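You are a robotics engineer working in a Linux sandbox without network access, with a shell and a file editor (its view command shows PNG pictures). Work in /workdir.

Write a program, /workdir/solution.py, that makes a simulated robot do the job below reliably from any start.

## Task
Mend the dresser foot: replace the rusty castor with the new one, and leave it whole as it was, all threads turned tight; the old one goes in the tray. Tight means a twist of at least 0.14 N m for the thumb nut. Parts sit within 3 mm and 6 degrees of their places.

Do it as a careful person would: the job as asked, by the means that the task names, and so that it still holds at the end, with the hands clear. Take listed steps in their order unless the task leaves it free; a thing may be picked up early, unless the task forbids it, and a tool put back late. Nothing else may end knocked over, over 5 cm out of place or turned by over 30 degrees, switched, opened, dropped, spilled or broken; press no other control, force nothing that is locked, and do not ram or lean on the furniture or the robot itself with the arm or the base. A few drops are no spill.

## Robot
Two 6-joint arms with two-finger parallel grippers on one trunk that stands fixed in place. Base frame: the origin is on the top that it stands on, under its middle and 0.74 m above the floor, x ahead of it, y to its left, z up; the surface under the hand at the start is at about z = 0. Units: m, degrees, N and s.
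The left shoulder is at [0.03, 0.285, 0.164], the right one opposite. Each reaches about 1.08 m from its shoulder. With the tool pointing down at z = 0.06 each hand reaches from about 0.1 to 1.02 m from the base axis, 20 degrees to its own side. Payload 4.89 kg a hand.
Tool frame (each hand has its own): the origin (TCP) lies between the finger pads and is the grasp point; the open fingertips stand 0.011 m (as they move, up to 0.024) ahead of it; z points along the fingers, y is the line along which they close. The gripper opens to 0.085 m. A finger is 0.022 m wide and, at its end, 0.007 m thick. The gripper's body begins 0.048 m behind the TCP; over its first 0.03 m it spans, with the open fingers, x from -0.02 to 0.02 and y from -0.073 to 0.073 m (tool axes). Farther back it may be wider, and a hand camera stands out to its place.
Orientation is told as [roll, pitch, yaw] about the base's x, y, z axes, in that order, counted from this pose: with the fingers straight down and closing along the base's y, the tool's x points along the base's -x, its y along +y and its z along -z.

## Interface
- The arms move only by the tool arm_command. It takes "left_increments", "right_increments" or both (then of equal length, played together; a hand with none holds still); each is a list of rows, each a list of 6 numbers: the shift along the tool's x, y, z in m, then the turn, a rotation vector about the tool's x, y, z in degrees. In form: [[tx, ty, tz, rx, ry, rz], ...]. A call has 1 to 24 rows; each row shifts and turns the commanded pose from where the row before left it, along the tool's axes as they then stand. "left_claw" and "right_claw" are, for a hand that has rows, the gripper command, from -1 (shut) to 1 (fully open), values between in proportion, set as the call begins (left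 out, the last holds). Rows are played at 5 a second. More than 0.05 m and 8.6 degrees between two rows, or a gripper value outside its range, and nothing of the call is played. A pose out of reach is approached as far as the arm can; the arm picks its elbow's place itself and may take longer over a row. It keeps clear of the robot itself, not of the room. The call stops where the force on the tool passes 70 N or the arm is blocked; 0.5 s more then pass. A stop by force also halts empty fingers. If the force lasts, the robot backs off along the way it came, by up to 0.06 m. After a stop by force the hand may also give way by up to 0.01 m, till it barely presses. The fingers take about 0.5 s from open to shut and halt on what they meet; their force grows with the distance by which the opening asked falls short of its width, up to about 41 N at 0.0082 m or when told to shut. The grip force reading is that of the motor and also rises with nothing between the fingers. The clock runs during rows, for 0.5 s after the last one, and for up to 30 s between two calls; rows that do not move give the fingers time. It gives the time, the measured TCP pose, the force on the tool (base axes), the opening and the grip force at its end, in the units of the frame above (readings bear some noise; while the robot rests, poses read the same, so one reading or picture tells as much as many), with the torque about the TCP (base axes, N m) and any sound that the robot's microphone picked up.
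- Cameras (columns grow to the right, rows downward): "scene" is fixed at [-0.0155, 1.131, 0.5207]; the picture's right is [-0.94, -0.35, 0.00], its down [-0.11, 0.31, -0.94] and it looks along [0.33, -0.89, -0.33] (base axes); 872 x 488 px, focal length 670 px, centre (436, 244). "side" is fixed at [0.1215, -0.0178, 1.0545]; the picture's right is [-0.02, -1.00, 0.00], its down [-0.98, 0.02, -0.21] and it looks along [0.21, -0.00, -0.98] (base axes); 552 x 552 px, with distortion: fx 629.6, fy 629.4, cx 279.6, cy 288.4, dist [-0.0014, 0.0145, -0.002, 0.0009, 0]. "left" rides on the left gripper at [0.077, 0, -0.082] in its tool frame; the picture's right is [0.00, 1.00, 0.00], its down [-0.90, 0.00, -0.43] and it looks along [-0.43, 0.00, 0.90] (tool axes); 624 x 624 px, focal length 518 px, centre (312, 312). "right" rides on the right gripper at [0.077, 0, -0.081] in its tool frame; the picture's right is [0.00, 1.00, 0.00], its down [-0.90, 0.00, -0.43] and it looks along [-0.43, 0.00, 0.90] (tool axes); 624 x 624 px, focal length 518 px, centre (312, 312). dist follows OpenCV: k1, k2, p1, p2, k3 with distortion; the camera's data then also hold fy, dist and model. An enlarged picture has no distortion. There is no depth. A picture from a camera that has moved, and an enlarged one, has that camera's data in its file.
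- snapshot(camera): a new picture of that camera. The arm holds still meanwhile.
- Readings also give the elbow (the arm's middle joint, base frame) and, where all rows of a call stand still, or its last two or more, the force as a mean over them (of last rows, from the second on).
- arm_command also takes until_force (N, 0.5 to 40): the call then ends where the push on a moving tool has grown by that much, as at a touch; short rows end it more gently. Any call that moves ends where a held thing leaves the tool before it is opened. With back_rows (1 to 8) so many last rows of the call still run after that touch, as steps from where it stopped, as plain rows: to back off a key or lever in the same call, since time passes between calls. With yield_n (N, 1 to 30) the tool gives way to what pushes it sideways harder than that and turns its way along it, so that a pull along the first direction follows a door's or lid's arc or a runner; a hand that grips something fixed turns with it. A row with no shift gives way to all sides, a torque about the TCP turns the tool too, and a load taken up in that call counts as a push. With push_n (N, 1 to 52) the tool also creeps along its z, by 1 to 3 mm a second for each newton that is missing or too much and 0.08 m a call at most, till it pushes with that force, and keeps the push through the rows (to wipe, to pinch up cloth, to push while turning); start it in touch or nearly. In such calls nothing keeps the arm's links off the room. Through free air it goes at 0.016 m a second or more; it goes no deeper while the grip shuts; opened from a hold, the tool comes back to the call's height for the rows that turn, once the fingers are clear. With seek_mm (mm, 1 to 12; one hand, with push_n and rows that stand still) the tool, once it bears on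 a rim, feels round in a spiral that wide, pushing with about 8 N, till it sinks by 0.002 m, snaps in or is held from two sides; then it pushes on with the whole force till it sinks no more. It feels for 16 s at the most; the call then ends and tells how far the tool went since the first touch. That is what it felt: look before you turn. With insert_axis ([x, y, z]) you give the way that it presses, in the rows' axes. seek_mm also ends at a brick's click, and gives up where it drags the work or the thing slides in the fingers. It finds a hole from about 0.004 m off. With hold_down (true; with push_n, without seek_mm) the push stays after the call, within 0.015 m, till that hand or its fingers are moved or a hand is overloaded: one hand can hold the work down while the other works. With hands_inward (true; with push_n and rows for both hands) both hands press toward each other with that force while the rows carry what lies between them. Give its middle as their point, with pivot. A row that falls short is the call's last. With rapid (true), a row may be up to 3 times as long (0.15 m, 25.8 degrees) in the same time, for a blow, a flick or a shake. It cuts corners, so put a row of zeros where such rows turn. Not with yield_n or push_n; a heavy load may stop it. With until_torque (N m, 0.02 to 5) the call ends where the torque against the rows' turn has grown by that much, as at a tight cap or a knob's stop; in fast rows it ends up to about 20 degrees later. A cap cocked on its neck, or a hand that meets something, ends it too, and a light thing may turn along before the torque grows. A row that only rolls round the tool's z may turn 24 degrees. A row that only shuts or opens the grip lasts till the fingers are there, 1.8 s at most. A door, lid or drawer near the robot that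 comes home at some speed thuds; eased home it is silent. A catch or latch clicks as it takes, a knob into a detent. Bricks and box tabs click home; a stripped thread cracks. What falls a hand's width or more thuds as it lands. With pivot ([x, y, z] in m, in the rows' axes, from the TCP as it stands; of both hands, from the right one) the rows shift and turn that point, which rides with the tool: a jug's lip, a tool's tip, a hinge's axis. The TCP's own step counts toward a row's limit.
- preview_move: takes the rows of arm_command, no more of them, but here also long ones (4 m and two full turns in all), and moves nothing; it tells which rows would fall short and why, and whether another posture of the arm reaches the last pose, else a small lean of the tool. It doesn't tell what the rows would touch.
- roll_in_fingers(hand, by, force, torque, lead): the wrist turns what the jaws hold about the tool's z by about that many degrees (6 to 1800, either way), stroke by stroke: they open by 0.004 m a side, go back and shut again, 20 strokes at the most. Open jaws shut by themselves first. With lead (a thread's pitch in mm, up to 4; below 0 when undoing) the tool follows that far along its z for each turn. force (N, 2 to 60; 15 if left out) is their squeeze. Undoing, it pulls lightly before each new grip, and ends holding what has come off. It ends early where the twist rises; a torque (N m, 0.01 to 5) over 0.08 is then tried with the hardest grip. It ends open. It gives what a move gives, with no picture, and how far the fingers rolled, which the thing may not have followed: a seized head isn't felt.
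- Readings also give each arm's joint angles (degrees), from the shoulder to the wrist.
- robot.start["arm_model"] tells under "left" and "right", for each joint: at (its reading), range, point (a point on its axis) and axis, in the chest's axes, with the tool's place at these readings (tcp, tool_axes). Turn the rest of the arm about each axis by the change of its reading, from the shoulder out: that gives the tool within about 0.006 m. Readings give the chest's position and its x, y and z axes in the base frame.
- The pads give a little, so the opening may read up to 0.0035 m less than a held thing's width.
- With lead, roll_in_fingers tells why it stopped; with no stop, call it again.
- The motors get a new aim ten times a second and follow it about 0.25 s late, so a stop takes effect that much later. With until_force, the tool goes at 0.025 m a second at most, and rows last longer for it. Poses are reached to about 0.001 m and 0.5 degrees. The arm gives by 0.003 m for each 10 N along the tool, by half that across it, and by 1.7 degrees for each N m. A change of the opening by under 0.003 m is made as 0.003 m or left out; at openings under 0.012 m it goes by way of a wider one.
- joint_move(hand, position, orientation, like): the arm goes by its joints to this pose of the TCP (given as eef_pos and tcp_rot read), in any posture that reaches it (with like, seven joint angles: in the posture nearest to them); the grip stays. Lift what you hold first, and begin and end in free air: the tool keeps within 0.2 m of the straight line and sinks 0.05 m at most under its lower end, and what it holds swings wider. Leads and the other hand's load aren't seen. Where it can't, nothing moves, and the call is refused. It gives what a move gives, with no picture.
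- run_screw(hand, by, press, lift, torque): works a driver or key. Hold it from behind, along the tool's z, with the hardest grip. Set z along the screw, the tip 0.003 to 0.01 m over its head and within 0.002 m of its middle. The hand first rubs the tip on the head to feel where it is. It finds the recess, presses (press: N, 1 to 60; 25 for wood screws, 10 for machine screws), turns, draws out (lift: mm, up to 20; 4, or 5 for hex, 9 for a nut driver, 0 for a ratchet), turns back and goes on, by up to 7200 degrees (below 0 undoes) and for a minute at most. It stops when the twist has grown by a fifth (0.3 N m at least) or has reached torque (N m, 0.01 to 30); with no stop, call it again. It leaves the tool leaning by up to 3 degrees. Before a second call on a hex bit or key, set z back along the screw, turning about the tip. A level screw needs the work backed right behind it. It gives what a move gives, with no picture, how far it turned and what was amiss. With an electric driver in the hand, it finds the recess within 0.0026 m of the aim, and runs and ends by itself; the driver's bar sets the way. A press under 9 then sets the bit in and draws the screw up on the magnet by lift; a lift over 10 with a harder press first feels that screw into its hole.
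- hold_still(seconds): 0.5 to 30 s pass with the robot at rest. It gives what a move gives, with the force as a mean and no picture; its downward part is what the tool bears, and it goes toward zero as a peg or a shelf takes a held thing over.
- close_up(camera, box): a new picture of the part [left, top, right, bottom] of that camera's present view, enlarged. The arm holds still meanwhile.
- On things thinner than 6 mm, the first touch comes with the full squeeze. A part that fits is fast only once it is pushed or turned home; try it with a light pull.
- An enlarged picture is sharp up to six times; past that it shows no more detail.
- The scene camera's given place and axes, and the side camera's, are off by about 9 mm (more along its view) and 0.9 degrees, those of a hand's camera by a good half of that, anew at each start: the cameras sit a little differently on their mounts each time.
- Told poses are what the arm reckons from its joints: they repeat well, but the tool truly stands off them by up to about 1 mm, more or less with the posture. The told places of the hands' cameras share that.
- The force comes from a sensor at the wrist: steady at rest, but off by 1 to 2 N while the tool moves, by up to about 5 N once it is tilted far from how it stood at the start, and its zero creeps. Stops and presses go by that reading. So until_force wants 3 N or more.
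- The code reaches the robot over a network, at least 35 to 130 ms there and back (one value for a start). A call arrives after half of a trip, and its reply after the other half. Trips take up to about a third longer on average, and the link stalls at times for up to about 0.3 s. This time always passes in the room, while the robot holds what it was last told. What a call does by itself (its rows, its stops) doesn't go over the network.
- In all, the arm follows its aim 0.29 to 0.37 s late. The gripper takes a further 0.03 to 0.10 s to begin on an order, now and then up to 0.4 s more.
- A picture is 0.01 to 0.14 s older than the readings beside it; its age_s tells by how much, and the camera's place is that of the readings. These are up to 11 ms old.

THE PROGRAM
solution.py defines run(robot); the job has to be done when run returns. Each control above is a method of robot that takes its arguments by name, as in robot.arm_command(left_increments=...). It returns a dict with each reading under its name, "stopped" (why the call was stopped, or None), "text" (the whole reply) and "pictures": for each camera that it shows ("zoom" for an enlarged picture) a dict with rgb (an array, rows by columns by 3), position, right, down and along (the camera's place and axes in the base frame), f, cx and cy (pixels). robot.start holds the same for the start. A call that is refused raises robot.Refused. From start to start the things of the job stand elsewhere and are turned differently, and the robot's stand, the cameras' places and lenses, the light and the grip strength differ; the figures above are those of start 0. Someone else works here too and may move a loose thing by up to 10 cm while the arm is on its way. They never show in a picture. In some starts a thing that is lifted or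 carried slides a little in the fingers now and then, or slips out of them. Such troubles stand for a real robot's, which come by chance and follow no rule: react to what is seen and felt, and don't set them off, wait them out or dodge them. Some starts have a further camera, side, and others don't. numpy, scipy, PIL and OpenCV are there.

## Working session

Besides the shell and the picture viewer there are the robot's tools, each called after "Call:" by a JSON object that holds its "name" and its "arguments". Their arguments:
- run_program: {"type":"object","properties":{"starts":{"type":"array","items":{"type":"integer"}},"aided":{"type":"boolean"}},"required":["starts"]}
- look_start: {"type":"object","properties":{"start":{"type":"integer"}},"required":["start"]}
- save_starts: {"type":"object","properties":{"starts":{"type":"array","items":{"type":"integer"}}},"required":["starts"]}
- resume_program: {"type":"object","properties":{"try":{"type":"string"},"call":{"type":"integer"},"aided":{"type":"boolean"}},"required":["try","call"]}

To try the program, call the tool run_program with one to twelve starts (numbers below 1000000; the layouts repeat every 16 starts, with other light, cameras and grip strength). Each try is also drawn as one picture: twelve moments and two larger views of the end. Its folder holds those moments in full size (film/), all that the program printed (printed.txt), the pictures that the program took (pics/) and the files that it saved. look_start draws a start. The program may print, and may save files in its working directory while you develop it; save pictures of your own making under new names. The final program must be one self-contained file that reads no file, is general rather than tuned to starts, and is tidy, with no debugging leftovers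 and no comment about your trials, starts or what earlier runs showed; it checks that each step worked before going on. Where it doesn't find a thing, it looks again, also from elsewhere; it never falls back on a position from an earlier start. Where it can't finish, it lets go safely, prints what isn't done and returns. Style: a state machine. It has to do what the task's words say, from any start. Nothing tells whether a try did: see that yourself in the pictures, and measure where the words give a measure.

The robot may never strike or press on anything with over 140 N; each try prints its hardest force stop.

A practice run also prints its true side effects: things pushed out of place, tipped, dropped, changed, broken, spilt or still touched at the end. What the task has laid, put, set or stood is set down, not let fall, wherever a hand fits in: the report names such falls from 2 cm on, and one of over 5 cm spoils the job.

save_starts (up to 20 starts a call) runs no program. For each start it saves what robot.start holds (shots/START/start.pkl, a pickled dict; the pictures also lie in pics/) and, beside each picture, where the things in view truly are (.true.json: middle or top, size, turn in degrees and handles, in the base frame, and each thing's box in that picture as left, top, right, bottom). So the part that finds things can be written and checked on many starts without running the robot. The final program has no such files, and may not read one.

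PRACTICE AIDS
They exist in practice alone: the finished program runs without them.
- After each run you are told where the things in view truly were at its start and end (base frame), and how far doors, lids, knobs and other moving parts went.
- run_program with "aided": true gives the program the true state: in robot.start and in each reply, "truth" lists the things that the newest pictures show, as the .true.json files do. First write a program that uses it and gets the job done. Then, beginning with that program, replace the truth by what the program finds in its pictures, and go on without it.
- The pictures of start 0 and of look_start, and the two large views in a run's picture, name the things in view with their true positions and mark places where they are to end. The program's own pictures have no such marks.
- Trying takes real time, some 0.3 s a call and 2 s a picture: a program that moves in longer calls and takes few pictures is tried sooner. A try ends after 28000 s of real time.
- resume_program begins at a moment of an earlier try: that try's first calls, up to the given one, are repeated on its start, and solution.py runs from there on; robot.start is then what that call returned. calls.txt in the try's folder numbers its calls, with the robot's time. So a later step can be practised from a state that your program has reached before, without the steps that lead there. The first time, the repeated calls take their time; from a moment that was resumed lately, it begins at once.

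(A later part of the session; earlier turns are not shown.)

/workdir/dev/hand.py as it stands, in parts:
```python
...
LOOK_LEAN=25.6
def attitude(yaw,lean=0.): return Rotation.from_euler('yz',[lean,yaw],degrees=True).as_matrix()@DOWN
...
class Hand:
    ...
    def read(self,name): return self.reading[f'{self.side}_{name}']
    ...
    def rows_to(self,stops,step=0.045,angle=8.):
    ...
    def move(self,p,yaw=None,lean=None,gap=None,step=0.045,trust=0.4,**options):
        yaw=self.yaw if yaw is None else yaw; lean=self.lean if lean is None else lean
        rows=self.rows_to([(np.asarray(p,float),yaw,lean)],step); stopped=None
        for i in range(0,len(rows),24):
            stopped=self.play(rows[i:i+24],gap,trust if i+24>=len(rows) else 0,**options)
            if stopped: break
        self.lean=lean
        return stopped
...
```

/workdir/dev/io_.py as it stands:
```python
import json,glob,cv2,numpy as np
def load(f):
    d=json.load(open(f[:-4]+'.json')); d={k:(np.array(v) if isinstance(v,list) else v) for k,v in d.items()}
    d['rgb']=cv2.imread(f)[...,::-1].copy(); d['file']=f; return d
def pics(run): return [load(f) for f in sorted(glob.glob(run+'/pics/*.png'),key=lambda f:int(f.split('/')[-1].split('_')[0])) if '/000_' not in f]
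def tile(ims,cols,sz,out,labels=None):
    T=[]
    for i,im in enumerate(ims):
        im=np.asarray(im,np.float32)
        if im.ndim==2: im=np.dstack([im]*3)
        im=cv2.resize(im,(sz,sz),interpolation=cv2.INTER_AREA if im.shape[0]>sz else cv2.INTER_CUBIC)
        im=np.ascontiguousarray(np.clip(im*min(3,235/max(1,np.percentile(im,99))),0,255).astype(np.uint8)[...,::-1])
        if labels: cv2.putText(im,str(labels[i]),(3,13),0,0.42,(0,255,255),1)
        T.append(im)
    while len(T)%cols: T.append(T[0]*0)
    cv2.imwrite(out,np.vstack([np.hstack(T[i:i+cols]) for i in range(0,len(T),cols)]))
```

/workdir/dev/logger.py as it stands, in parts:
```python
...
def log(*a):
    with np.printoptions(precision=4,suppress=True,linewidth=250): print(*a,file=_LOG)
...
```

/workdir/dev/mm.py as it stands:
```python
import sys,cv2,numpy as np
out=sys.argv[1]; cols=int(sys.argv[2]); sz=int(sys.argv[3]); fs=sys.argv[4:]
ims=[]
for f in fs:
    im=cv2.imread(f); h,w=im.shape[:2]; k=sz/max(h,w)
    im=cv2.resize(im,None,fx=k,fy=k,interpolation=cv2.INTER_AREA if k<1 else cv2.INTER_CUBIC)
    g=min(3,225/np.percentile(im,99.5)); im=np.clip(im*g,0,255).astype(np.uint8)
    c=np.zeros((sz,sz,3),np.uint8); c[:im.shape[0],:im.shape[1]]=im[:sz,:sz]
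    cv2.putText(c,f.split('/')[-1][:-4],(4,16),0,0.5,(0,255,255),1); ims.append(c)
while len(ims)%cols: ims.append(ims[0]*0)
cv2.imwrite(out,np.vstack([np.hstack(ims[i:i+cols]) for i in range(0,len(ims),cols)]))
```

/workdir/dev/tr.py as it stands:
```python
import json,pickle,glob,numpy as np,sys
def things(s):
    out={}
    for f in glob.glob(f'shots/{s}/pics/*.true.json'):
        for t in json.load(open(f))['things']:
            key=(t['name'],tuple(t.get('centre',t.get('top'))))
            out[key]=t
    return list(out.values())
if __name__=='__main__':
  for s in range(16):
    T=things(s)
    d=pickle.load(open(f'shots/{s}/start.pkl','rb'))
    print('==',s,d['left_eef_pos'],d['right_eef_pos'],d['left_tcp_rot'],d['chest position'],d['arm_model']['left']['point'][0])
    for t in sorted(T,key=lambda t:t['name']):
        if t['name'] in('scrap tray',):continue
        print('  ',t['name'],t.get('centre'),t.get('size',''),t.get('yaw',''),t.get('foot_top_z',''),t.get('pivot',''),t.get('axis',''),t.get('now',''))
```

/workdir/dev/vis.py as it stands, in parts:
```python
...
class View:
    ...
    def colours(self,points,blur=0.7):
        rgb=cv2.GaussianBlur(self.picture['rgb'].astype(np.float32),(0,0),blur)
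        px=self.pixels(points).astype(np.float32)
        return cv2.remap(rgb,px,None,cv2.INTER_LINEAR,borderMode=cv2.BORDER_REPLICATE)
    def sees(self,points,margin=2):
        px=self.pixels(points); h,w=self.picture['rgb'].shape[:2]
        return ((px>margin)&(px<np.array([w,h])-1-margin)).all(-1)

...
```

```bash
cd /workdir && for s in 4 0; do grep -E 'right_eef|right_joint|right_elbow|leant|stop|hardest' runs/007_start$s/log.txt | tail -12 | cut -c1-300; echo; done; ls runs/007_start4/pics; python3 dev/mm.py pics/a.png 2 700 runs/007_start4/pics/*scene.png runs/007_start4/pics/*side.png
```

```text
right_elbow: [-0.0589, -0.481, 0.5679]
right_eef_pos: [0.2243, -0.1392, 0.1864]
right_joint angles: [32.2, -20.5, 0.0, 128.8, 100.2, 86.1, 26.9]
right_elbow: [-0.0701, -0.4931, 0.562]
#11 t11.6 1r  [0.2226, -0.1397, 0.1859] [-0.1, 7.5, 5.0] F [0.3, 0.5, -0.2] T [-0.08, 0.05, 0.01] g 0.0851 0.0 the right forearm leant on something, up to 41 N | hardest press of base, trunk or arm so far: 35 N | stops so far: 1 | stopped in row 1 (right hand): the arm was blocked
right_eef_pos: [0.2226, -0.1397, 0.1859]
right_joint angles: [32.6, -21.4, 0.0, 129.6, 101.4, 86.6, 27.4]
right_elbow: [-0.075, -0.498, 0.56]
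the right forearm leant on something, up to 41 N
hardest press of base, trunk or arm so far: 35 N
stops so far: 1
stopped in row 1 (right hand): the arm was blocked (forearm on something outside); the commanded pose is now the measured one

right_eef_pos: [0.2243, -0.1389, 0.1866]
right_joint angles: [31.9, -20.7, 0.0, 128.8, 100.2, 85.8, 26.5]
right_elbow: [-0.0708, -0.4929, 0.5619]
right_eef_pos: [0.2187, -0.1393, 0.1865]
right_joint angles: [34.1, -22.9, 0.0, 130.7, 103.4, 87.8, 28.1]
right_elbow: [-0.081, -0.5071, 0.5557]
right_eef_pos: [0.2149, -0.1395, 0.1867]
right_joint angles: [35.4, -24.2, 0.0, 131.9, 105.3, 88.8, 28.8]
right_elbow: [-0.0861, -0.5151, 0.552]
right_eef_pos: [0.2104, -0.1392, 0.1876]
right_joint angles: [36.9, -25.8, 0.0, 133.2, 107.3, 90.0, 29.4]
right_elbow: [-0.0921, -0.5251, 0.547]

000_left.json
000_left.png
000_right.json
000_right.png
000_scene.json
000_scene.png
000_side.json
000_side.png
006_right.json
006_right.png
008_right.json
008_right.png
014_scene.json
014_scene.png
015_side.json
015_side.png
```

View /workdir/pics/a.png

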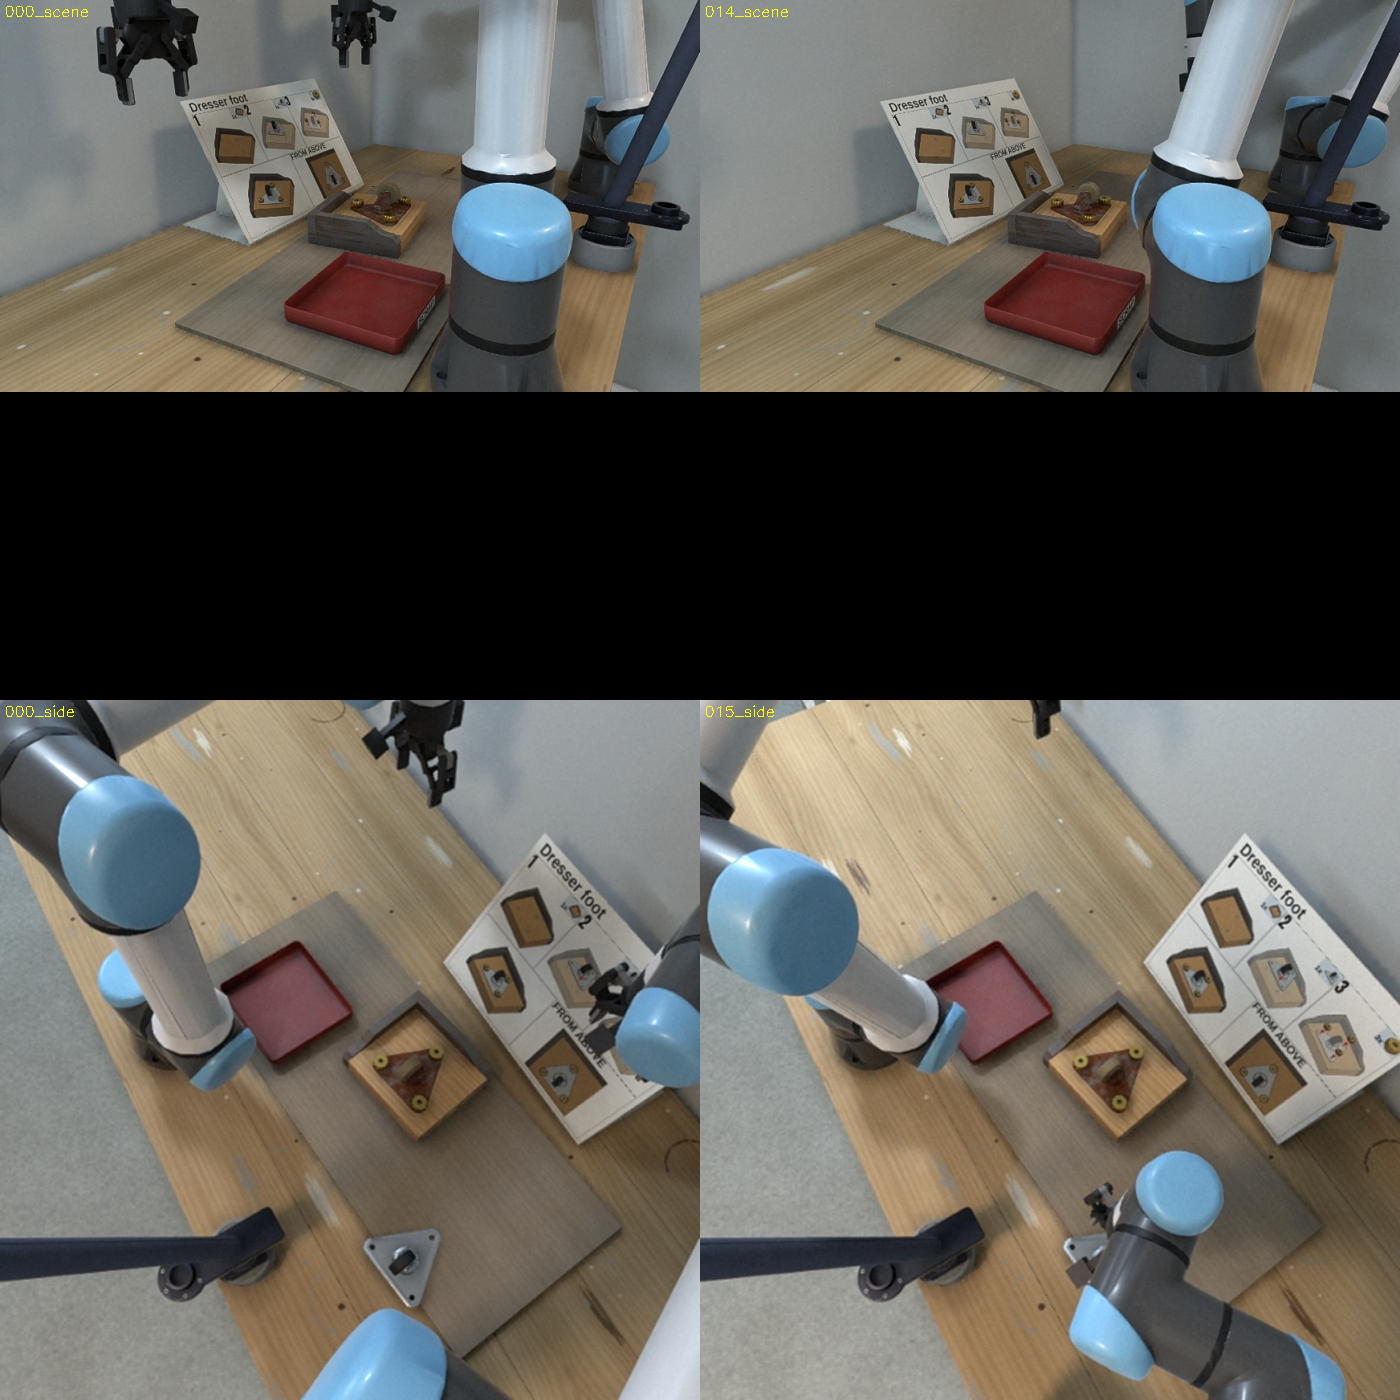

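```bash
cd /workdir
cat > dev/t3.py <<'E'
import pickle,cv2,numpy as np,sys
sys.path.insert(0,'dev')
from vis import *
from io_ import tile
ims=[]
for s in range(16):
    d=pickle.load(open(f'shots/{s}/start.pkl','rb')); p=d['pictures']['scene']
    v=View({k:np.array(x) if isinstance(x,list) else x for k,x in p.items()})
    x,y=np.meshgrid(np.arange(1.0,-0.3,-.004),np.arange(0.3,-1.0,-.004),indexing='ij')
    P=np.stack([x,y,0*x],-1); im=v.colours(P)*v.sees(P)[...,None]
    for yy in (-.5,-.6,-.7): im[::4,int((0.3-yy)/.004)]=(255,0,0)
    ims.append(im)
tile(ims,4,390,'pics/a.png',list(range(16)))
E
python3 dev/t3.py
```

```text
(no output)
```

View /workdir/pics/a.png

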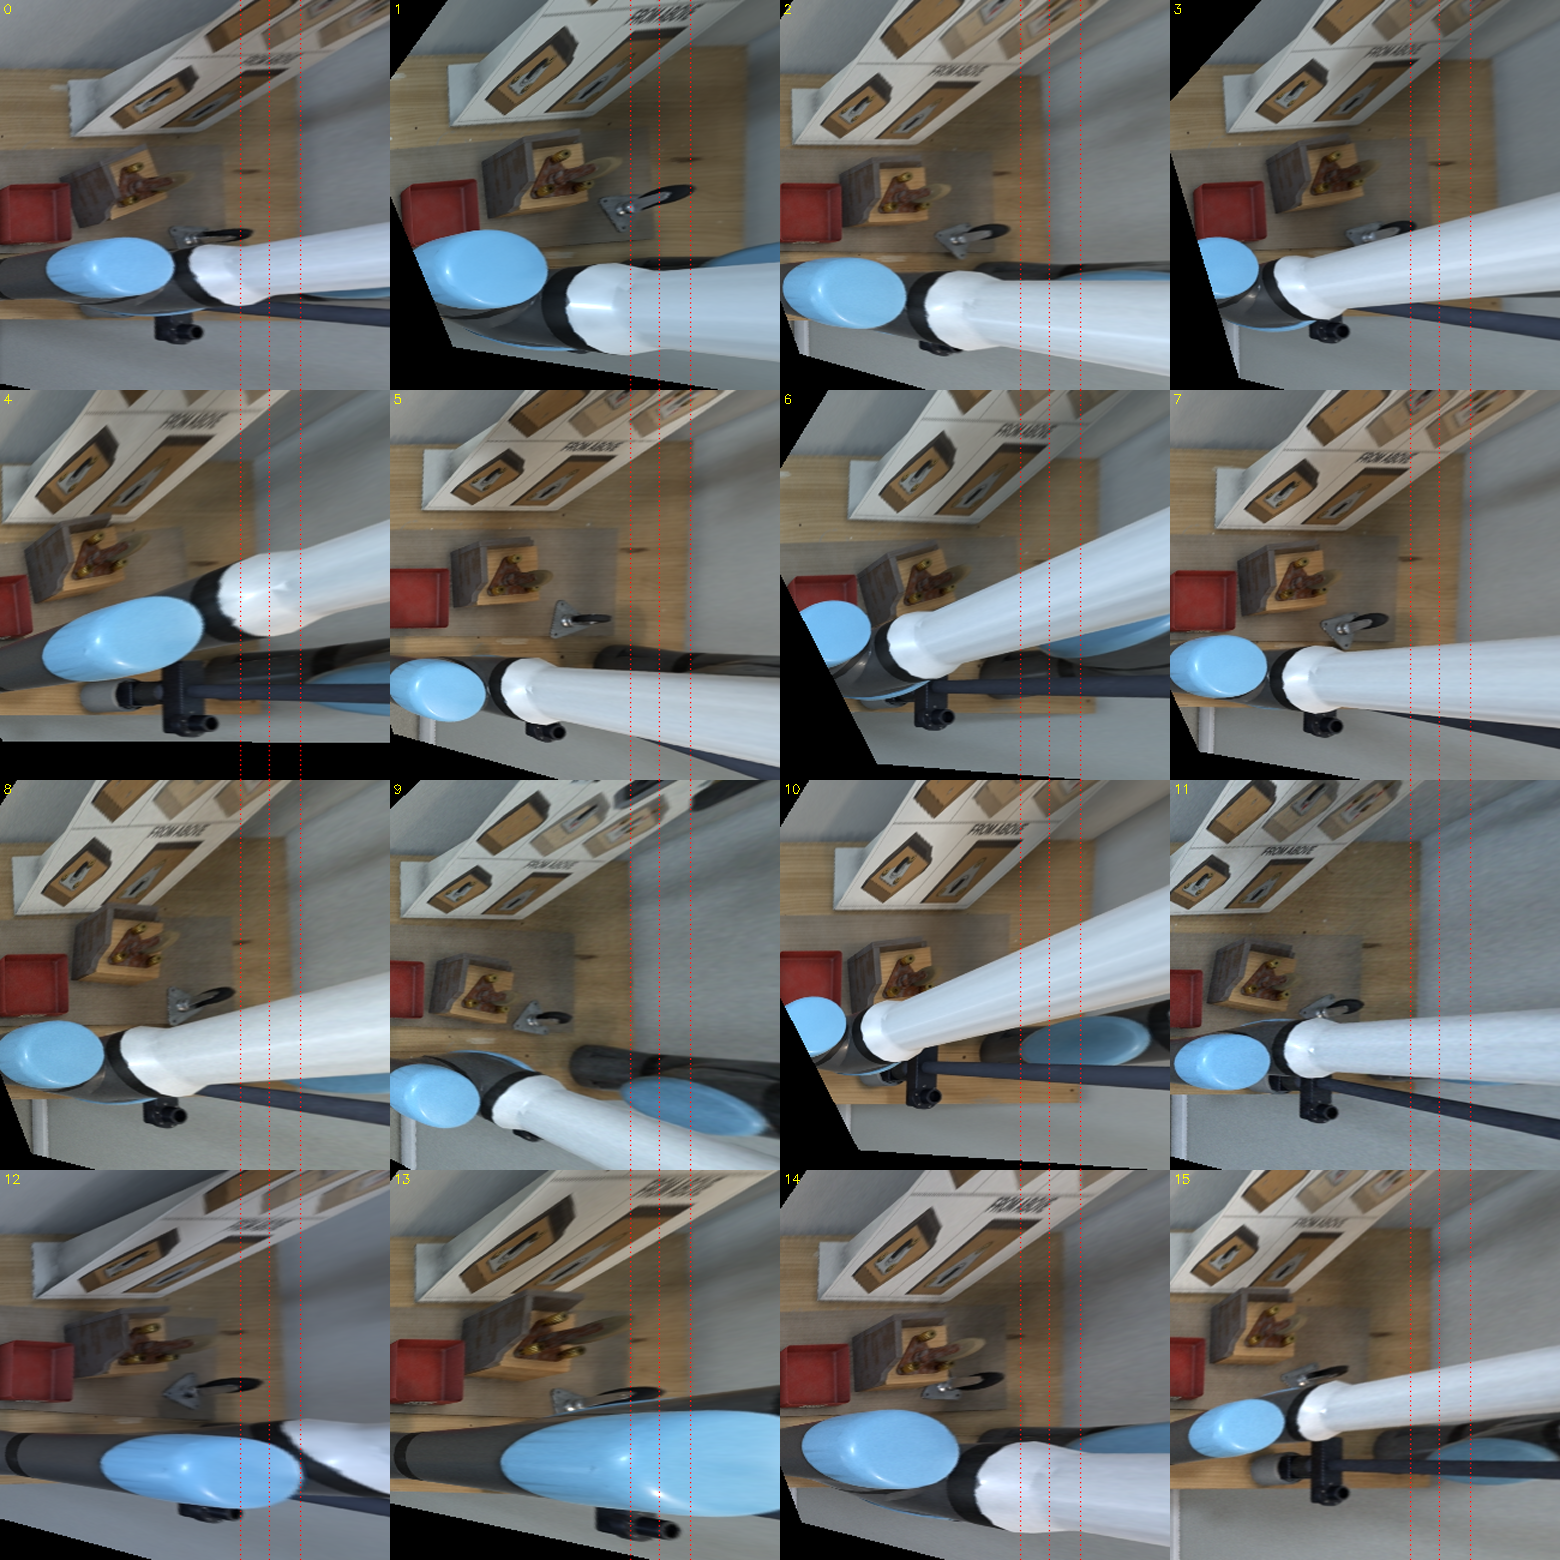

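```bash
cd /workdir
cat > dev/e3.py <<'E'
def run(robot):
    h,r=Hand(robot,'left'),Hand(robot,'right')
    y0=r.aim[1]
    k={-0.30:0,-0.06:1}
    parks=[(0.55,-0.30,0.50),(0.50,-0.22,0.60),(0.50,-0.30,0.62),(0.45,-0.15,0.65)]
    h.move([*h.aim[:2],0.40]); r.move([*r.aim[:2],0.40]); h.move([0.45,0.2,0.36])
    def ok(stops):
        rows=h.rows_to(stops,0.1,40)
        t=robot.preview_move(left_increments=[[float(v) for v in r] for r in rows])['text']
        return 'fall short' not in t
    for park in parks[:]:
        r.move([0.52,-0.30,0.5]); r.move(park); log('PARK',park,r.read('joint angles'),r.read('elbow'),r.reading['stopped'])
        h.move([0.3,-0.05,0.2])
        for x in (0.14,0.18,0.22):
            s=f'X {x}: '
            for y in (-0.38,-0.33,-0.28,-0.2):
                s+=''.join('#' if ok([(np.array([x,y,0.16]),yaw,0),(np.array([x,y,0.057]),yaw,0)]) else '.' for yaw in range(-210,120,45))+' '
            log(s)
        h.move([0.45,0.2,0.2])
    h.move([0.35,0.1,0.15])
    for x,y in ((0.25,0.36),(0.2,0.36),(0.25,0.28),(0.2,0.25),(0.25,0.15)):
        s=f'TRAY {x} {y}: '
        for lean in (0,15,25,35):
            s+=''.join('#' if ok([(np.array([x,y,0.13]),yaw,lean),(np.array([x,y,0.055]),yaw,lean)]) else '.' for yaw in range(-90,70,30))+' '
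        log(s)
    for x,y in ((0.22,0.19),(0.22,0.1),(0.22,-0.15),(0.5,-0.15),(0.5,0.19)):
        log('NUT',x,y,''.join('#' if ok([(np.array([x,y,0.15]),0,0),(np.array([x,y,0.15]),yaw,0),(np.array([x,y,0.08]),yaw,0)]) else '.' for yaw in range(-240,160,20)))
E
cat dev/vis.py dev/hand.py dev/e3.py dev/logger.py > solution.py
```

```text
(no output)
```

Call:
{"name": "run_program", "arguments": {"starts": [9]}}

```text
start 9: the program ran to its end; ended at 70 s after 624 calls; force stops 0; side effects: none; picture: runs/008_start9/film.png
truly, at the start (base frame, m): dresser foot middle [0.31, 0.047, 0.04], turned -100.0 degrees; new castor middle [0.208, -0.206, 0.014], turned 139.0 degrees; thumb nut middle [0.34, 0.032, 0.06], turned -100.0 degrees; thumb nut middle [0.265, 0.095, 0.06], turned -100.0 degrees; thumb nut middle [0.249, -0.001, 0.06], turned -100.0 degrees; rusty castor middle [0.298, 0.04, 0.054], turned -100.0 degrees; scrap tray top [0.313, 0.303, 0.013], turned -92.0 degrees; dresser foot leaflet middle [0.659, 0.031, 0.133], turned -90.0 degrees; tray middle [0.313, 0.303, 0.023], turned -92.0 degrees; rusty castor wheel middle [0.275, 0.044, 0.09], turned to -0.0 degrees (shut 0.0, open 360.0); rusty castor fork middle [0.284, 0.042, 0.067], turned to 0.0 degrees (shut 0.0, open 360.0); new castor wheel middle [0.223, -0.188, 0.05], turned to 0.0 degrees (shut 0.0, open 360.0); castor work board middle [0.359, 0.057, 0.005], turned -92.0 degrees
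truly, at the end (base frame, m): dresser foot middle [0.31, 0.047, 0.04], turned -100.0 degrees; new castor middle [0.208, -0.206, 0.014], turned 139.0 degrees; thumb nut middle [0.34, 0.032, 0.06], turned -100.0 degrees; thumb nut middle [0.265, 0.095, 0.06], turned -100.0 degrees; thumb nut middle [0.249, -0.001, 0.06], turned -100.0 degrees; rusty castor middle [0.298, 0.04, 0.054], turned -100.0 degrees; scrap tray top [0.313, 0.303, 0.013], turned -92.0 degrees; rusty castor wheel middle [0.275, 0.044, 0.09], turned to -0.0 degrees (shut 0.0, open 360.0); rusty castor fork middle [0.284, 0.042, 0.067], turned to 0.0 degrees (shut 0.0, open 360.0); castor work board middle [0.359, 0.057, 0.005], turned -92.0 degrees; tray middle [0.313, 0.303, 0.023], turned -92.0 degrees; dresser foot leaflet middle [0.659, 0.031, 0.133], turned -90.0 degrees; new castor wheel middle [0.223, -0.188, 0.05], turned to 0.0 degrees (shut 0.0, open 360.0); new castor fork middle [0.217, -0.195, 0.027], turned to 0.0 degrees (shut 0.0, open 360.0)
truly, parts that move: rusty castor wheel turns from 0 (shut) to 360 (open) degrees: -0 at the start, -0 to -0 on the way, -0 at the end; rusty castor fork turns from 0 (shut) to 360 (open) degrees: 0 at the start, 0 to 0 on the way, 0 at the end; new castor wheel turns from 0 (shut) to 360 (open) degrees: 0 at the start, 0 to 0 on the way, 0 at the end; new castor fork turns from 0 (shut) to 360 (open) degrees: 0 at the start, 0 to 0 on the way, 0 at the end
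```

```bash
cd /workdir && grep -v '^#' runs/008_start9/log.txt; grep 'fall short' runs/008_start9/log.txt | sed 's/.*(row [0-9]*: //' | cut -c1-40 | sort | uniq -c | sort -rn | head; python3 - <<'E'
import sys
sys.path.insert(0,'dev')
from tr import things
import numpy as np
for s in range(16):
    T={t['name']:t for t in things(s)}
    g=lambda n:T[n].get('centre',T[n].get('top'))[:2] if n in T else None
    print(s,'foot',g('dresser foot'),'board',g('castor work board'),T['castor work board']['yaw'],'new',g('new castor'),'tray',g('tray'),'leaf',g('dresser foot leaflet'))
E
```

```text
PARK (0.55, -0.3, 0.5) [-1.7, 3.6, 0.0, 63.3, 66.8, 90.0, -1.7] [0.0869, -0.4141, 0.588] None
X 0.14: ........ ........ ........ ........ 
X 0.18: ........ ........ ........ .##..... 
X 0.22: #####.## ####..## ###...#. #####.## 
PARK (0.5, -0.22, 0.6) [8.5, 9.4, 0.0, 39.4, 48.9, 90.1, 8.4] [0.128, -0.4031, 0.5831] None
X 0.14: ........ ........ ........ ........ 
X 0.18: ........ ........ ##...... #####..# 
X 0.22: #####.## ######## ######## ######## 
PARK (0.5, -0.3, 0.62) [-1.7, 7.9, 0.0, 37.2, 45.2, 90.0, -1.8] [0.1182, -0.4149, 0.5852] None
X 0.14: ........ ........ ........ ........ 
X 0.18: ........ ........ ........ .##..... 
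X 0.22: ........ ####..## ###...#. #####.## 
PARK (0.45, -0.15, 0.65) [18.5, 19.1, 0.0, 14.4, 33.5, 90.4, 18.5] [0.1901, -0.3689, 0.5658] None
X 0.14: ........ ........ ........ ........ 
X 0.18: ........ ........ ........ ........ 
X 0.22: ........ ........ ######## ######## 
TRAY 0.25 0.36: ...... .###.. #####. #####. 
TRAY 0.2 0.36: ...... ...... .##... ####.. 
TRAY 0.25 0.28: ###### ###### #####. #####. 
TRAY 0.2 0.25: ##..## #####. #####. #####. 
TRAY 0.25 0.15: ###### ###### ###### ###### 
NUT 0.22 0.19 ..##################
NUT 0.22 0.1 ..#################.
NUT 0.22 -0.15 .#################..
NUT 0.5 -0.15 ..#################.
NUT 0.5 0.19 ...#################
0 foot [0.359, 0.004] board [0.337, -0.002] -88.0 new [0.213, -0.276] tray [0.274, 0.241] leaf [0.652, -0.135]
1 foot [0.355, -0.047] board [0.332, -0.031] -86.0 new [0.266, -0.349] tray [0.259, 0.209] leaf [0.656, -0.059]
2 foot [0.341, -0.002] board [0.339, -0.012] -91.0 new [0.196, -0.285] tray [0.286, 0.234] leaf [0.628, 0.033]
3 foot [0.375, -0.1] board [0.332, -0.093] -88.0 new [0.179, -0.302] tray [0.267, 0.15] leaf [0.651, -0.081]
4 foot [0.405, 0.126] board [0.345, 0.122] -85.0 new [0.231, -0.137] tray [0.269, 0.361] leaf [0.67, 0.083]
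5 foot [0.35, 0.027] board [0.334, 0.018] -90.0 new [0.209, -0.25] tray [0.28, 0.264] leaf [0.662, 0.003]
6 foot [0.324, -0.046] board [0.325, -0.04] -88.0 new [0.263, -0.314] tray [0.26, 0.203] leaf [0.659, -0.118]
7 foot [0.339, 0.004] board [0.332, -0.002] -90.0 new [0.19, -0.235] tray [0.275, 0.243] leaf [0.619, -0.033]
8 foot [0.396, -0.021] board [0.346, -0.017] -90.0 new [0.219, -0.249] tray [0.293, 0.229] leaf [0.638, 0.043]
9 foot [0.31, 0.047] board [0.359, 0.057] -92.0 new [0.208, -0.206] tray [0.313, 0.303] leaf [0.659, 0.031]Traceback (most recent call last):
  File "<stdin>", line 8, in <module>
KeyError: 'castor work board'
```

```bash
cd /workdir && cat > dev/logger.py <<'E'

# ---- dev logger ----
_LOG=open('log.txt','w',buffering=1)
def log(*a):
    with np.printoptions(precision=4,suppress=True,linewidth=250): print(*a,file=_LOG)
class _Proxy:
    def __init__(s,r): s._r=r; s.start=r.start; s.Refused=r.Refused; s.n=0; s.last={}
    def __getattr__(s,name):
        def f(**k):
            s.n+=1
            d=getattr(s._r,name)(**k)
            txt=' | '.join(l for l in d['text'].split('\n') if not l.startswith(('left_','right_','chest','time','right joints','left joints')))
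            txt=txt.replace('the force on the tool changed by as much as was asked; the commanded pose now lies on the row\'s line, as far along as the tool got','FORCE')[:260]
            if 'right_eef_pos' in d:
                side='left' if 'left_increments' in k else 'right' if 'right_increments' in k else s.last.get('side','left'); s.last['side']=side
                rows=k.get(side+'_increments',[]); a={x:(round(y,3) if isinstance(y,float) else y) for x,y in k.items() if 'increments' not in x}
                log(f"#{s.n} t{d['time']}",side[0].upper()+f'{len(rows)}r',a or '',d[side+'_eef_pos'],d[side+'_tcp_rot'],'F',d.get(side+'_mean force',d[side+'_ft_force']),'T',d[side+'_torque'],'g',d[side+'_finger_gap'],d[side+'_gripper_force'],txt)
            else:
                log(f'#{s.n}',name,txt if name=='preview_move' else '')
                if d.get('truth') and name!='preview_move':
                    log('   TRUTH',[(t['name'].replace('castor ','').replace('thumb ',''),t['centre'],t.get('yaw',t.get('now')),t.get('tilt','')) for t in d['truth'] if 'centre' in t and t['name'] in ('thumb nut','new castor','rusty castor','dresser foot','new castor fork','rusty castor fork','tray')])
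            return d
        return f
_run=run
def run(robot): _run(_Proxy(robot))
E
cat > dev/e3.py <<'E'
def run(robot):
    h,r=Hand(robot,'left'),Hand(robot,'right')
    h.move([*h.aim[:2],0.40]); r.move([*r.aim[:2],0.40]); h.move([0.45,0.2,0.36])
    def ok(stops):
        rows=h.rows_to(stops,0.1,40)
        t=robot.preview_move(left_increments=[[float(v) for v in r] for r in rows])['text']
        return 'fall short' not in t
    for park in [(0.50,-0.22,0.58),(0.46,-0.18,0.58)]:
        r.move([0.52,-0.30,0.5]); r.move(park); log('PARK',park,r.read('joint angles'),r.read('elbow'),r.reading['stopped'])
        h.move([0.3,-0.1,0.18])
        for x,y in ((0.18,-0.33),(0.18,-0.2),(0.14,-0.28),(0.14,-0.1)):
            s=f'X {x} {y}: '
            for lean in (0,15,30):
                s+=''.join('#' if ok([(np.array([x,y,0.13]),yaw,lean),(np.array([x,y,0.057]),yaw,lean)]) or (lean and ok([(np.array([x,y,0.13]),yaw,-lean),(np.array([x,y,0.057]),yaw,-lean)])) else '.' for yaw in range(-210,150,30))+' '
            log(s)
        h.move([0.45,0.2,0.2])
E
cat dev/vis.py dev/hand.py dev/e3.py dev/logger.py > solution.py; python3 - <<'E'
import sys
sys.path.insert(0,'dev')
from tr import things
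for s in range(10,16):
    T={t['name']:t for t in things(s)}
    g=lambda n:T[n].get('centre',T[n].get('top'))[:2] if n in T else None
    print(s,'foot',g('dresser foot'),'board',g('castor work board'),'new',g('new castor'),'tray',g('tray'),'leaf',g('dresser foot leaflet'))
E
```

```text
10 foot [0.278, -0.001] board None new [0.203, -0.272] tray None leaf [0.612, -0.065]
11 foot [0.314, 0.075] board None new [0.199, -0.195] tray [0.254, 0.332] leaf [0.637, 0.189]
12 foot [0.377, -0.005] board [0.339, -0.006] new [0.225, -0.303] tray None leaf [0.652, -0.038]
13 foot [0.395, 0.033] board [0.359, 0.039] new [0.208, -0.185] tray [0.309, 0.285] leaf [0.655, 0.044]
14 foot [0.348, -0.023] board [0.355, -0.011] new [0.283, -0.208] tray [0.295, 0.232] leaf [0.652, -0.034]
15 foot [0.426, 0.095] board [0.361, 0.097] new [0.287, -0.086] tray [0.314, 0.344] leaf [0.668, 0.128]
```

Call:
{"name": "run_program", "arguments": {"starts": [9], "aided": true}}

```text
start 9: the program ran to its end; ended at 43 s after 405 calls; force stops 0; side effects: none; picture: runs/009_start9/film.png
truly, at the start (base frame, m): dresser foot middle [0.31, 0.047, 0.04], turned -100.0 degrees; new castor middle [0.208, -0.206, 0.014], turned 139.0 degrees; thumb nut middle [0.34, 0.032, 0.06], turned -100.0 degrees; thumb nut middle [0.265, 0.095, 0.06], turned -100.0 degrees; thumb nut middle [0.249, -0.001, 0.06], turned -100.0 degrees; rusty castor middle [0.298, 0.04, 0.054], turned -100.0 degrees; scrap tray top [0.313, 0.303, 0.013], turned -92.0 degrees; dresser foot leaflet middle [0.659, 0.031, 0.133], turned -90.0 degrees; tray middle [0.313, 0.303, 0.023], turned -92.0 degrees; rusty castor wheel middle [0.275, 0.044, 0.09], turned to -0.0 degrees (shut 0.0, open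 360.0); rusty castor fork middle [0.284, 0.042, 0.067], turned to 0.0 degrees (shut 0.0, open 360.0); new castor wheel middle [0.223, -0.188, 0.05], turned to 0.0 degrees (shut 0.0, open 360.0); castor work board middle [0.359, 0.057, 0.005], turned -92.0 degrees
truly, at the end (base frame, m): dresser foot middle [0.31, 0.047, 0.04], turned -100.0 degrees; new castor middle [0.208, -0.206, 0.014], turned 139.0 degrees; thumb nut middle [0.34, 0.032, 0.06], turned -100.0 degrees; thumb nut middle [0.265, 0.095, 0.06], turned -100.0 degrees; thumb nut middle [0.249, -0.001, 0.06], turned -100.0 degrees; rusty castor middle [0.298, 0.04, 0.054], turned -100.0 degrees; scrap tray top [0.313, 0.303, 0.013], turned -92.0 degrees; tray middle [0.313, 0.303, 0.023], turned -92.0 degrees; castor work board middle [0.359, 0.057, 0.005], turned -92.0 degrees; rusty castor wheel middle [0.275, 0.044, 0.09], turned to -0.0 degrees (shut 0.0, open 360.0); rusty castor fork middle [0.284, 0.042, 0.067], turned to 0.0 degrees (shut 0.0, open 360.0); dresser foot leaflet middle [0.659, 0.031, 0.133], turned -90.0 degrees
truly, parts that move: rusty castor wheel turns from 0 (shut) to 360 (open) degrees: -0 at the start, -0 to -0 on the way, -0 at the end; rusty castor fork turns from 0 (shut) to 360 (open) degrees: 0 at the start, 0 to 0 on the way, 0 at the end; new castor wheel turns from 0 (shut) to 360 (open) degrees: 0 at the start, 0 to 0 on the way, 0 at the end; new castor fork turns from 0 (shut) to 360 (open) degrees: 0 at the start, 0 to 0 on the way, 0 at the end
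```

```bash
cd /workdir && grep -v '^#' runs/009_start9/log.txt; grep 'fall short' runs/009_start9/log.txt | sed 's/[^(]*(row [0-9]*: //' | cut -c1-36 | sort | uniq -c | sort -rn | head; grep 'fall short' runs/009_start9/log.txt | head -3
```

```text
PARK (0.5, -0.22, 0.58) [8.4, 7.0, 0.0, 45.9, 53.0, 90.1, 8.4] [0.1099, -0.4051, 0.586] None
X 0.18 -0.33: .##......... ###....#.... ###...###... 
X 0.18 -0.2: #######...#. ###########. ###########. 
X 0.14 -0.28: ............ ............ .#.......... 
X 0.14 -0.1: ###########. ###########. ###########. 
PARK (0.46, -0.18, 0.58) [14.5, 4.3, 0.0, 48.9, 53.4, 90.2, 14.4] [0.0889, -0.405, 0.588] None
X 0.18 -0.33: .###......#. #####.##.##. ####..####.. 
X 0.18 -0.2: ########.##. ###########. ###########. 
X 0.14 -0.28: ............ .#.......... ###......... 
X 0.14 -0.1: ###########. ###########. ###########. 
    198 the arm would meet the other arm; sh
     28 joint 6 at its end (1 is at the shou
      2 the arm would meet the robot's body;
#7 preview_move left hand would fall short: row 6, 7 (row 6: the arm would meet the other arm; short by 0.003 m and 3.0 degrees; another posture of the arm reaches the last pose)
#10 preview_move left hand would fall short: row 3, 4 (row 3: the arm would meet the other arm; short by 0.036 m and 16.0 degrees; no clear posture reaches the last pose from here; it does with the tool turned by [8.0, 13.0, 0.0] degrees about the base axes)
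#11 preview_move left hand would fall short: row 3, 4 (row 3: the arm would meet the other arm; short by 0.03 m and 10.0 degrees; no clear posture reaches the last pose from here; it does with the tool turned by [0.0, 15.0, 0.0] degrees about the base axes)
```

```bash
cd /workdir && cat > dev/ik.py <<'E'
import numpy as np
def ik(p,z=np.array([0,0,-1.])):
    p5=np.array(p)-0.242*z-np.array([.06,-.42,.164]); r=np.hypot(*p5[:2])
    j1=np.arctan2(p5[1],p5[0])-np.arcsin(0.134/r); n=np.array([-np.sin(j1),np.cos(j1),0]); f=np.array([np.cos(j1),np.sin(j1),0])
    a=np.cross(z,n); a/=np.linalg.norm(a); p4=p5-0.1*a
    u,w=p4@f,p4[2]; d=np.hypot(u,w)
    j2=np.pi/2-np.arctan2(w,u)-np.arccos((.425**2+d*d-.392**2)/(2*.425*d))
    j4=np.pi-np.arccos((.425**2+.392**2-d*d)/(2*.425*.392))
    return np.degrees([j1,j2,j4]).round(1),(np.array([.06,-.42,.164])+.425*np.sin(j2)*f+.007*n+[0,0,.425*np.cos(j2)]).round(3)
if __name__=='__main__':
    for p in [(.2226,-.1397,.1859),(.5,-.22,.58),(.42,-.12,.6),(.3,-.07,.62),(.2,-.05,.64),(.15,-.05,.65),(.12,-.05,.66),(.15,-.08,.66),(.2,-.08,.66)]: print(p,*ik(p))
E
python3 dev/ik.py; python3 - <<'E'
import pickle
for s in range(16):
    d=pickle.load(open(f'/workdir/shots/{s}/start.pkl','rb'))
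    print(s,d['left_eef_pos'],d['left_tcp_rot'],d['right_eef_pos'],d['right_tcp_rot'],d['right_elbow'])
E
```

```text
(0.2226, -0.1397, 0.1859) [ 35.5 -24.7 132.9] [-0.089 -0.517  0.55 ]
(0.5, -0.22, 0.58) [ 8.3  7.  46. ] [ 0.11  -0.406  0.586]
(0.42, -0.12, 0.6) [23.2  7.1 42.1] [ 0.105 -0.393  0.586]
(0.3, -0.07, 0.62) [37.2  3.  42.8] [ 0.073 -0.401  0.588]
(0.2, -0.05, 0.64) [49.5  1.6 40. ] [ 0.062 -0.406  0.589]
(0.15, -0.05, 0.65) [55.7  1.1 38.3] [ 0.059 -0.41   0.589]
(0.12, -0.05, 0.66) [59.8  1.9 35. ] [ 0.061 -0.404  0.589]
(0.15, -0.08, 0.66) [52.8 -1.4 38.4] [ 0.048 -0.424  0.589]
(0.2, -0.08, 0.66) [46.2  0.9 36.1] [ 0.059 -0.41   0.589]
0 [0.5795, 0.167, 0.3228] [0.0, 0.0, 0.0] [0.5196, -0.3006, 0.2953] [-0.1, 0.1, 0.1] [0.0271, -0.412, 0.588]
1 [0.4684, 0.0775, 0.3684] [0.0, 0.0, 0.0] [0.5631, -0.3008, 0.2815] [0.0, 0.1, -0.1] [0.073, -0.4129, 0.5891]
2 [0.5252, 0.1972, 0.3645] [0.0, -0.1, 0.0] [0.5141, -0.2245, 0.3071] [0.0, 0.1, 0.0] [0.0451, -0.4148, 0.5891]
3 [0.5583, 0.0549, 0.2716] [0.0, 0.0, 0.0] [0.6049, -0.4612, 0.3486] [0.0, 0.0, 0.0] [0.0977, -0.4251, 0.587]
4 [0.5805, 0.4485, 0.311] [0.0, 0.0, 0.0] [0.5576, -0.064, 0.3186] [0.0, 0.0, 0.0] [0.1539, -0.373, 0.5761]
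5 [0.5893, 0.2926, 0.2772] [0.0, 0.0, 0.1] [0.5345, -0.1702, 0.3295] [0.0, 0.0, 0.0] [0.0849, -0.4069, 0.5877]
6 [0.5427, 0.1408, 0.3216] [0.0, 0.0, 0.0] [0.6323, -0.4729, 0.3117] [-0.1, 0.0, 0.0] [0.126, -0.4351, 0.584]
7 [0.5213, 0.2077, 0.3028] [0.0, 0.0, 0.0] [0.5074, -0.2398, 0.3466] [0.0, 0.0, 0.0] [0.0309, -0.416, 0.588]
8 [0.6051, 0.1571, 0.299] [0.0, 0.0, 0.0] [0.5159, -0.221, 0.3635] [0.0, 0.1, 0.1] [0.047, -0.4151, 0.589]
9 [0.45, 0.3345, 0.353] [0.1, 0.0, -0.3] [0.5378, -0.1591, 0.3506] [0.0, 0.0, 0.0] [0.0927, -0.4039, 0.5881]
10 [0.562, 0.1957, 0.3673] [-0.1, 0.0, 0.1] [0.5885, -0.2169, 0.3578] [0.0, -0.1, 0.0] [0.1159, -0.4061, 0.5851]
11 [0.55, 0.3918, 0.2949] [0.0, 0.0, 0.0] [0.6535, -0.2823, 0.272] [-0.1, 0.0, 0.1] [0.167, -0.4121, 0.5749]
12 [0.6844, 0.3059, 0.2671] [0.0, 0.0, 0.1] [0.4808, -0.2891, 0.2939] [0.0, 0.0, 0.0] [-0.009, -0.412, 0.5829]
13 [0.6098, 0.4006, 0.3065] [0.0, 0.2, 0.0] [0.5334, -0.1719, 0.2755] [0.1, 0.0, 0.0] [0.0892, -0.406, 0.588]
14 [0.4591, 0.1182, 0.371] [0.1, 0.1, 0.0] [0.4971, -0.2608, 0.3087] [0.0, 0.0, 0.0] [0.0151, -0.4159, 0.5869]
15 [0.5008, 0.3982, 0.3706] [0.0, 0.0, 0.0] [0.5555, -0.0772, 0.3628] [0.0, 0.0, -0.1] [0.1469, -0.3779, 0.5781]
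```

```bash
cd /workdir && cat > dev/e3.py <<'E'
def run(robot):
    h,r=Hand(robot,'left'),Hand(robot,'right')
    h.move([*h.aim[:2],0.38]); r.move([*r.aim[:2],0.40])
    def ok(stops):
        rows=h.rows_to(stops,0.1,40)
        t=robot.preview_move(left_increments=[[float(v) for v in r] for r in rows])['text']
        return 'fall short' not in t
    for park in [(0.48,-0.22,0.58),(0.35,-0.08,0.62),(0.12,-0.05,0.66)]:
        r.move(park); log('PARK',park,r.read('joint angles'),r.read('elbow'),r.reading['stopped'])
    h.move([0.45,0.1,0.36]); h.move([0.3,-0.1,0.18]); robot.snapshot(camera='scene')
    for x,y in ((0.18,-0.38),(0.18,-0.33),(0.18,-0.28),(0.18,-0.2),(0.14,-0.28),(0.14,-0.2),(0.1,-0.25),(0.12,-0.1)):
        s=f'X {x} {y}: '
        for lean in (0,15,30):
            s+=''.join('#' if ok([(np.array([x,y,0.13]),yaw,lean),(np.array([x,y,0.057]),yaw,lean)]) or (lean and ok([(np.array([x,y,0.13]),yaw,-lean),(np.array([x,y,0.057]),yaw,-lean)])) else '.' for yaw in range(-210,150,30))+' '
        log(s)
    for t in ((0.35,0,0.01),(0.28,-0.24,0.01),(0.33,0.22,0.01),(0.2,-0.3,0.01),(0.2,0.1,0.01)):
        for d in (0.42,0.28):
            log('LOOK',t,d,''.join('#' if ok([(np.array(t)-attitude(yaw,LOOK_LEAN)@(h.camera_at+d*h.camera_along),yaw,LOOK_LEAN)]) else '.' for yaw in range(-90,120,30)))
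E
cat dev/vis.py dev/hand.py dev/e3.py dev/logger.py > solution.py
```

```text
(no output)
```

Call:
{"name": "run_program", "arguments": {"starts": [9], "aided": true}}

```text
start 9: the program ran to its end; ended at 37 s after 428 calls; force stops 0; side effects: none; picture: runs/010_start9/film.png
truly, at the start (base frame, m): dresser foot middle [0.31, 0.047, 0.04], turned -100.0 degrees; new castor middle [0.208, -0.206, 0.014], turned 139.0 degrees; thumb nut middle [0.34, 0.032, 0.06], turned -100.0 degrees; thumb nut middle [0.265, 0.095, 0.06], turned -100.0 degrees; thumb nut middle [0.249, -0.001, 0.06], turned -100.0 degrees; rusty castor middle [0.298, 0.04, 0.054], turned -100.0 degrees; scrap tray top [0.313, 0.303, 0.013], turned -92.0 degrees; dresser foot leaflet middle [0.659, 0.031, 0.133], turned -90.0 degrees; tray middle [0.313, 0.303, 0.023], turned -92.0 degrees; rusty castor wheel middle [0.275, 0.044, 0.09], turned to -0.0 degrees (shut 0.0, open 360.0); rusty castor fork middle [0.284, 0.042, 0.067], turned to 0.0 degrees (shut 0.0, open 360.0); new castor wheel middle [0.223, -0.188, 0.05], turned to 0.0 degrees (shut 0.0, open 360.0); castor work board middle [0.359, 0.057, 0.005], turned -92.0 degrees
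truly, at the end (base frame, m): dresser foot middle [0.31, 0.047, 0.04], turned -100.0 degrees; new castor middle [0.208, -0.206, 0.014], turned 139.0 degrees; thumb nut middle [0.34, 0.032, 0.06], turned -100.0 degrees; thumb nut middle [0.265, 0.095, 0.06], turned -100.0 degrees; thumb nut middle [0.249, -0.001, 0.06], turned -100.0 degrees; rusty castor middle [0.298, 0.04, 0.054], turned -100.0 degrees; scrap tray top [0.313, 0.303, 0.013], turned -92.0 degrees; rusty castor wheel middle [0.275, 0.044, 0.09], turned to -0.0 degrees (shut 0.0, open 360.0); new castor wheel middle [0.223, -0.188, 0.05], turned to 0.0 degrees (shut 0.0, open 360.0); rusty castor fork middle [0.284, 0.042, 0.067], turned to 0.0 degrees (shut 0.0, open 360.0); new castor fork middle [0.217, -0.195, 0.027], turned to 0.0 degrees (shut 0.0, open 360.0); castor work board middle [0.359, 0.057, 0.005], turned -92.0 degrees; dresser foot leaflet middle [0.659, 0.031, 0.133], turned -90.0 degrees; tray middle [0.313, 0.303, 0.023], turned -92.0 degrees
truly, parts that move: rusty castor wheel turns from 0 (shut) to 360 (open) degrees: -0 at the start, -0 to -0 on the way, -0 at the end; rusty castor fork turns from 0 (shut) to 360 (open) degrees: 0 at the start, 0 to 0 on the way, 0 at the end; new castor wheel turns from 0 (shut) to 360 (open) degrees: 0 at the start, 0 to 0 on the way, 0 at the end; new castor fork turns from 0 (shut) to 360 (open) degrees: 0 at the start, 0 to 0 on the way, 0 at the end
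```

```bash
cd /workdir && grep -v '^#' runs/010_start9/log.txt | grep -v TRUTH; grep 'fall short' runs/010_start9/log.txt | sed 's/[^(]*(row [0-9]*: //' | cut -c1-36 | sort | uniq -c | sort -rn | head; grep -v preview runs/010_start9/log.txt | grep '^#' | cut -c1-200
```

```text
PARK (0.48, -0.22, 0.58) [8.6, 4.1, 0.0, 49.3, 53.5, 89.9, 8.6] [0.0889, -0.4091, 0.588] None
PARK (0.35, -0.08, 0.62) [32.1, 6.5, 0.0, 38.8, 45.3, 90.0, 32.0] [0.097, -0.389, 0.5861] None
PARK (0.12, -0.05, 0.66) [59.9, 2.0, 0.0, 34.7, 36.8, 90.2, 59.9] [0.0609, -0.4041, 0.5888] None
X 0.18 -0.38: ............ .##......... .##....##... 
X 0.18 -0.33: #####.#...#. #####.#####. #####.#####. 
X 0.18 -0.28: ###########. ###########. ###########. 
X 0.18 -0.2: ###########. ###########. ###########. 
X 0.14 -0.28: ########..#. ###########. ###########. 
X 0.14 -0.2: ###########. ###########. ###########. 
X 0.1 -0.25: #########... ###########. ###########. 
X 0.12 -0.1: ###########. ###########. ###########. 
LOOK (0.35, 0, 0.01) 0.42 #######
LOOK (0.35, 0, 0.01) 0.28 #######
LOOK (0.28, -0.24, 0.01) 0.42 ..#####
LOOK (0.28, -0.24, 0.01) 0.28 #######
LOOK (0.33, 0.22, 0.01) 0.42 #######
LOOK (0.33, 0.22, 0.01) 0.28 #######
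LOOK (0.2, -0.3, 0.01) 0.42 ...####
LOOK (0.2, -0.3, 0.01) 0.28 .######
LOOK (0.2, 0.1, 0.01) 0.42 #######
LOOK (0.2, 0.1, 0.01) 0.28 #######
     63 the arm would meet the other arm; sh
     39 joint 6 at its end (1 is at the shou
     22 the arm would meet the robot's body;
      5 joint 3 at its end (1 is at the shou
#1 t0.9 L1r  [0.45, 0.3345, 0.3801] [0.1, -0.1, -0.3] F [0.0, 0.0, -0.4] T [0.01, 0.0, 0.0] g 0.0853 0.1 
#2 t2.0 R2r  [0.5375, -0.159, 0.4001] [0.1, 0.0, 0.0] F [-0.3, -0.5, -0.1] T [0.09, -0.05, -0.01] g 0.0853 0.2 
#3 t3.6 R5r  [0.48, -0.2204, 0.5802] [0.1, -0.2, 0.0] F [0.0, -0.3, -0.3] T [0.04, 0.02, 0.0] g 0.0853 0.1 
#4 t5.5 R5r  [0.3502, -0.0802, 0.62] [0.0, 0.0, 0.0] F [-0.6, -0.5, 0.2] T [0.09, -0.09, -0.01] g 0.0853 0.0 
#5 t7.3 R6r  [0.1203, -0.0507, 0.6609] [0.0, -0.2, 0.0] F [-0.2, -0.5, 0.2] T [0.09, -0.01, 0.0] g 0.0853 0.0 
#6 t9.2 L6r  [0.4495, 0.0992, 0.3606] [0.3, -0.1, -0.3] F [0.1, 0.5, -0.5] T [-0.07, 0.01, 0.01] g 0.0853 0.1 
#7 t11.2 L7r  [0.3001, -0.1, 0.1806] [0.1, -0.1, -0.3] F [0.5, 0.3, 0.0] T [-0.03, 0.08, 0.01] g 0.0853 0.1 
#8 snapshot 
```

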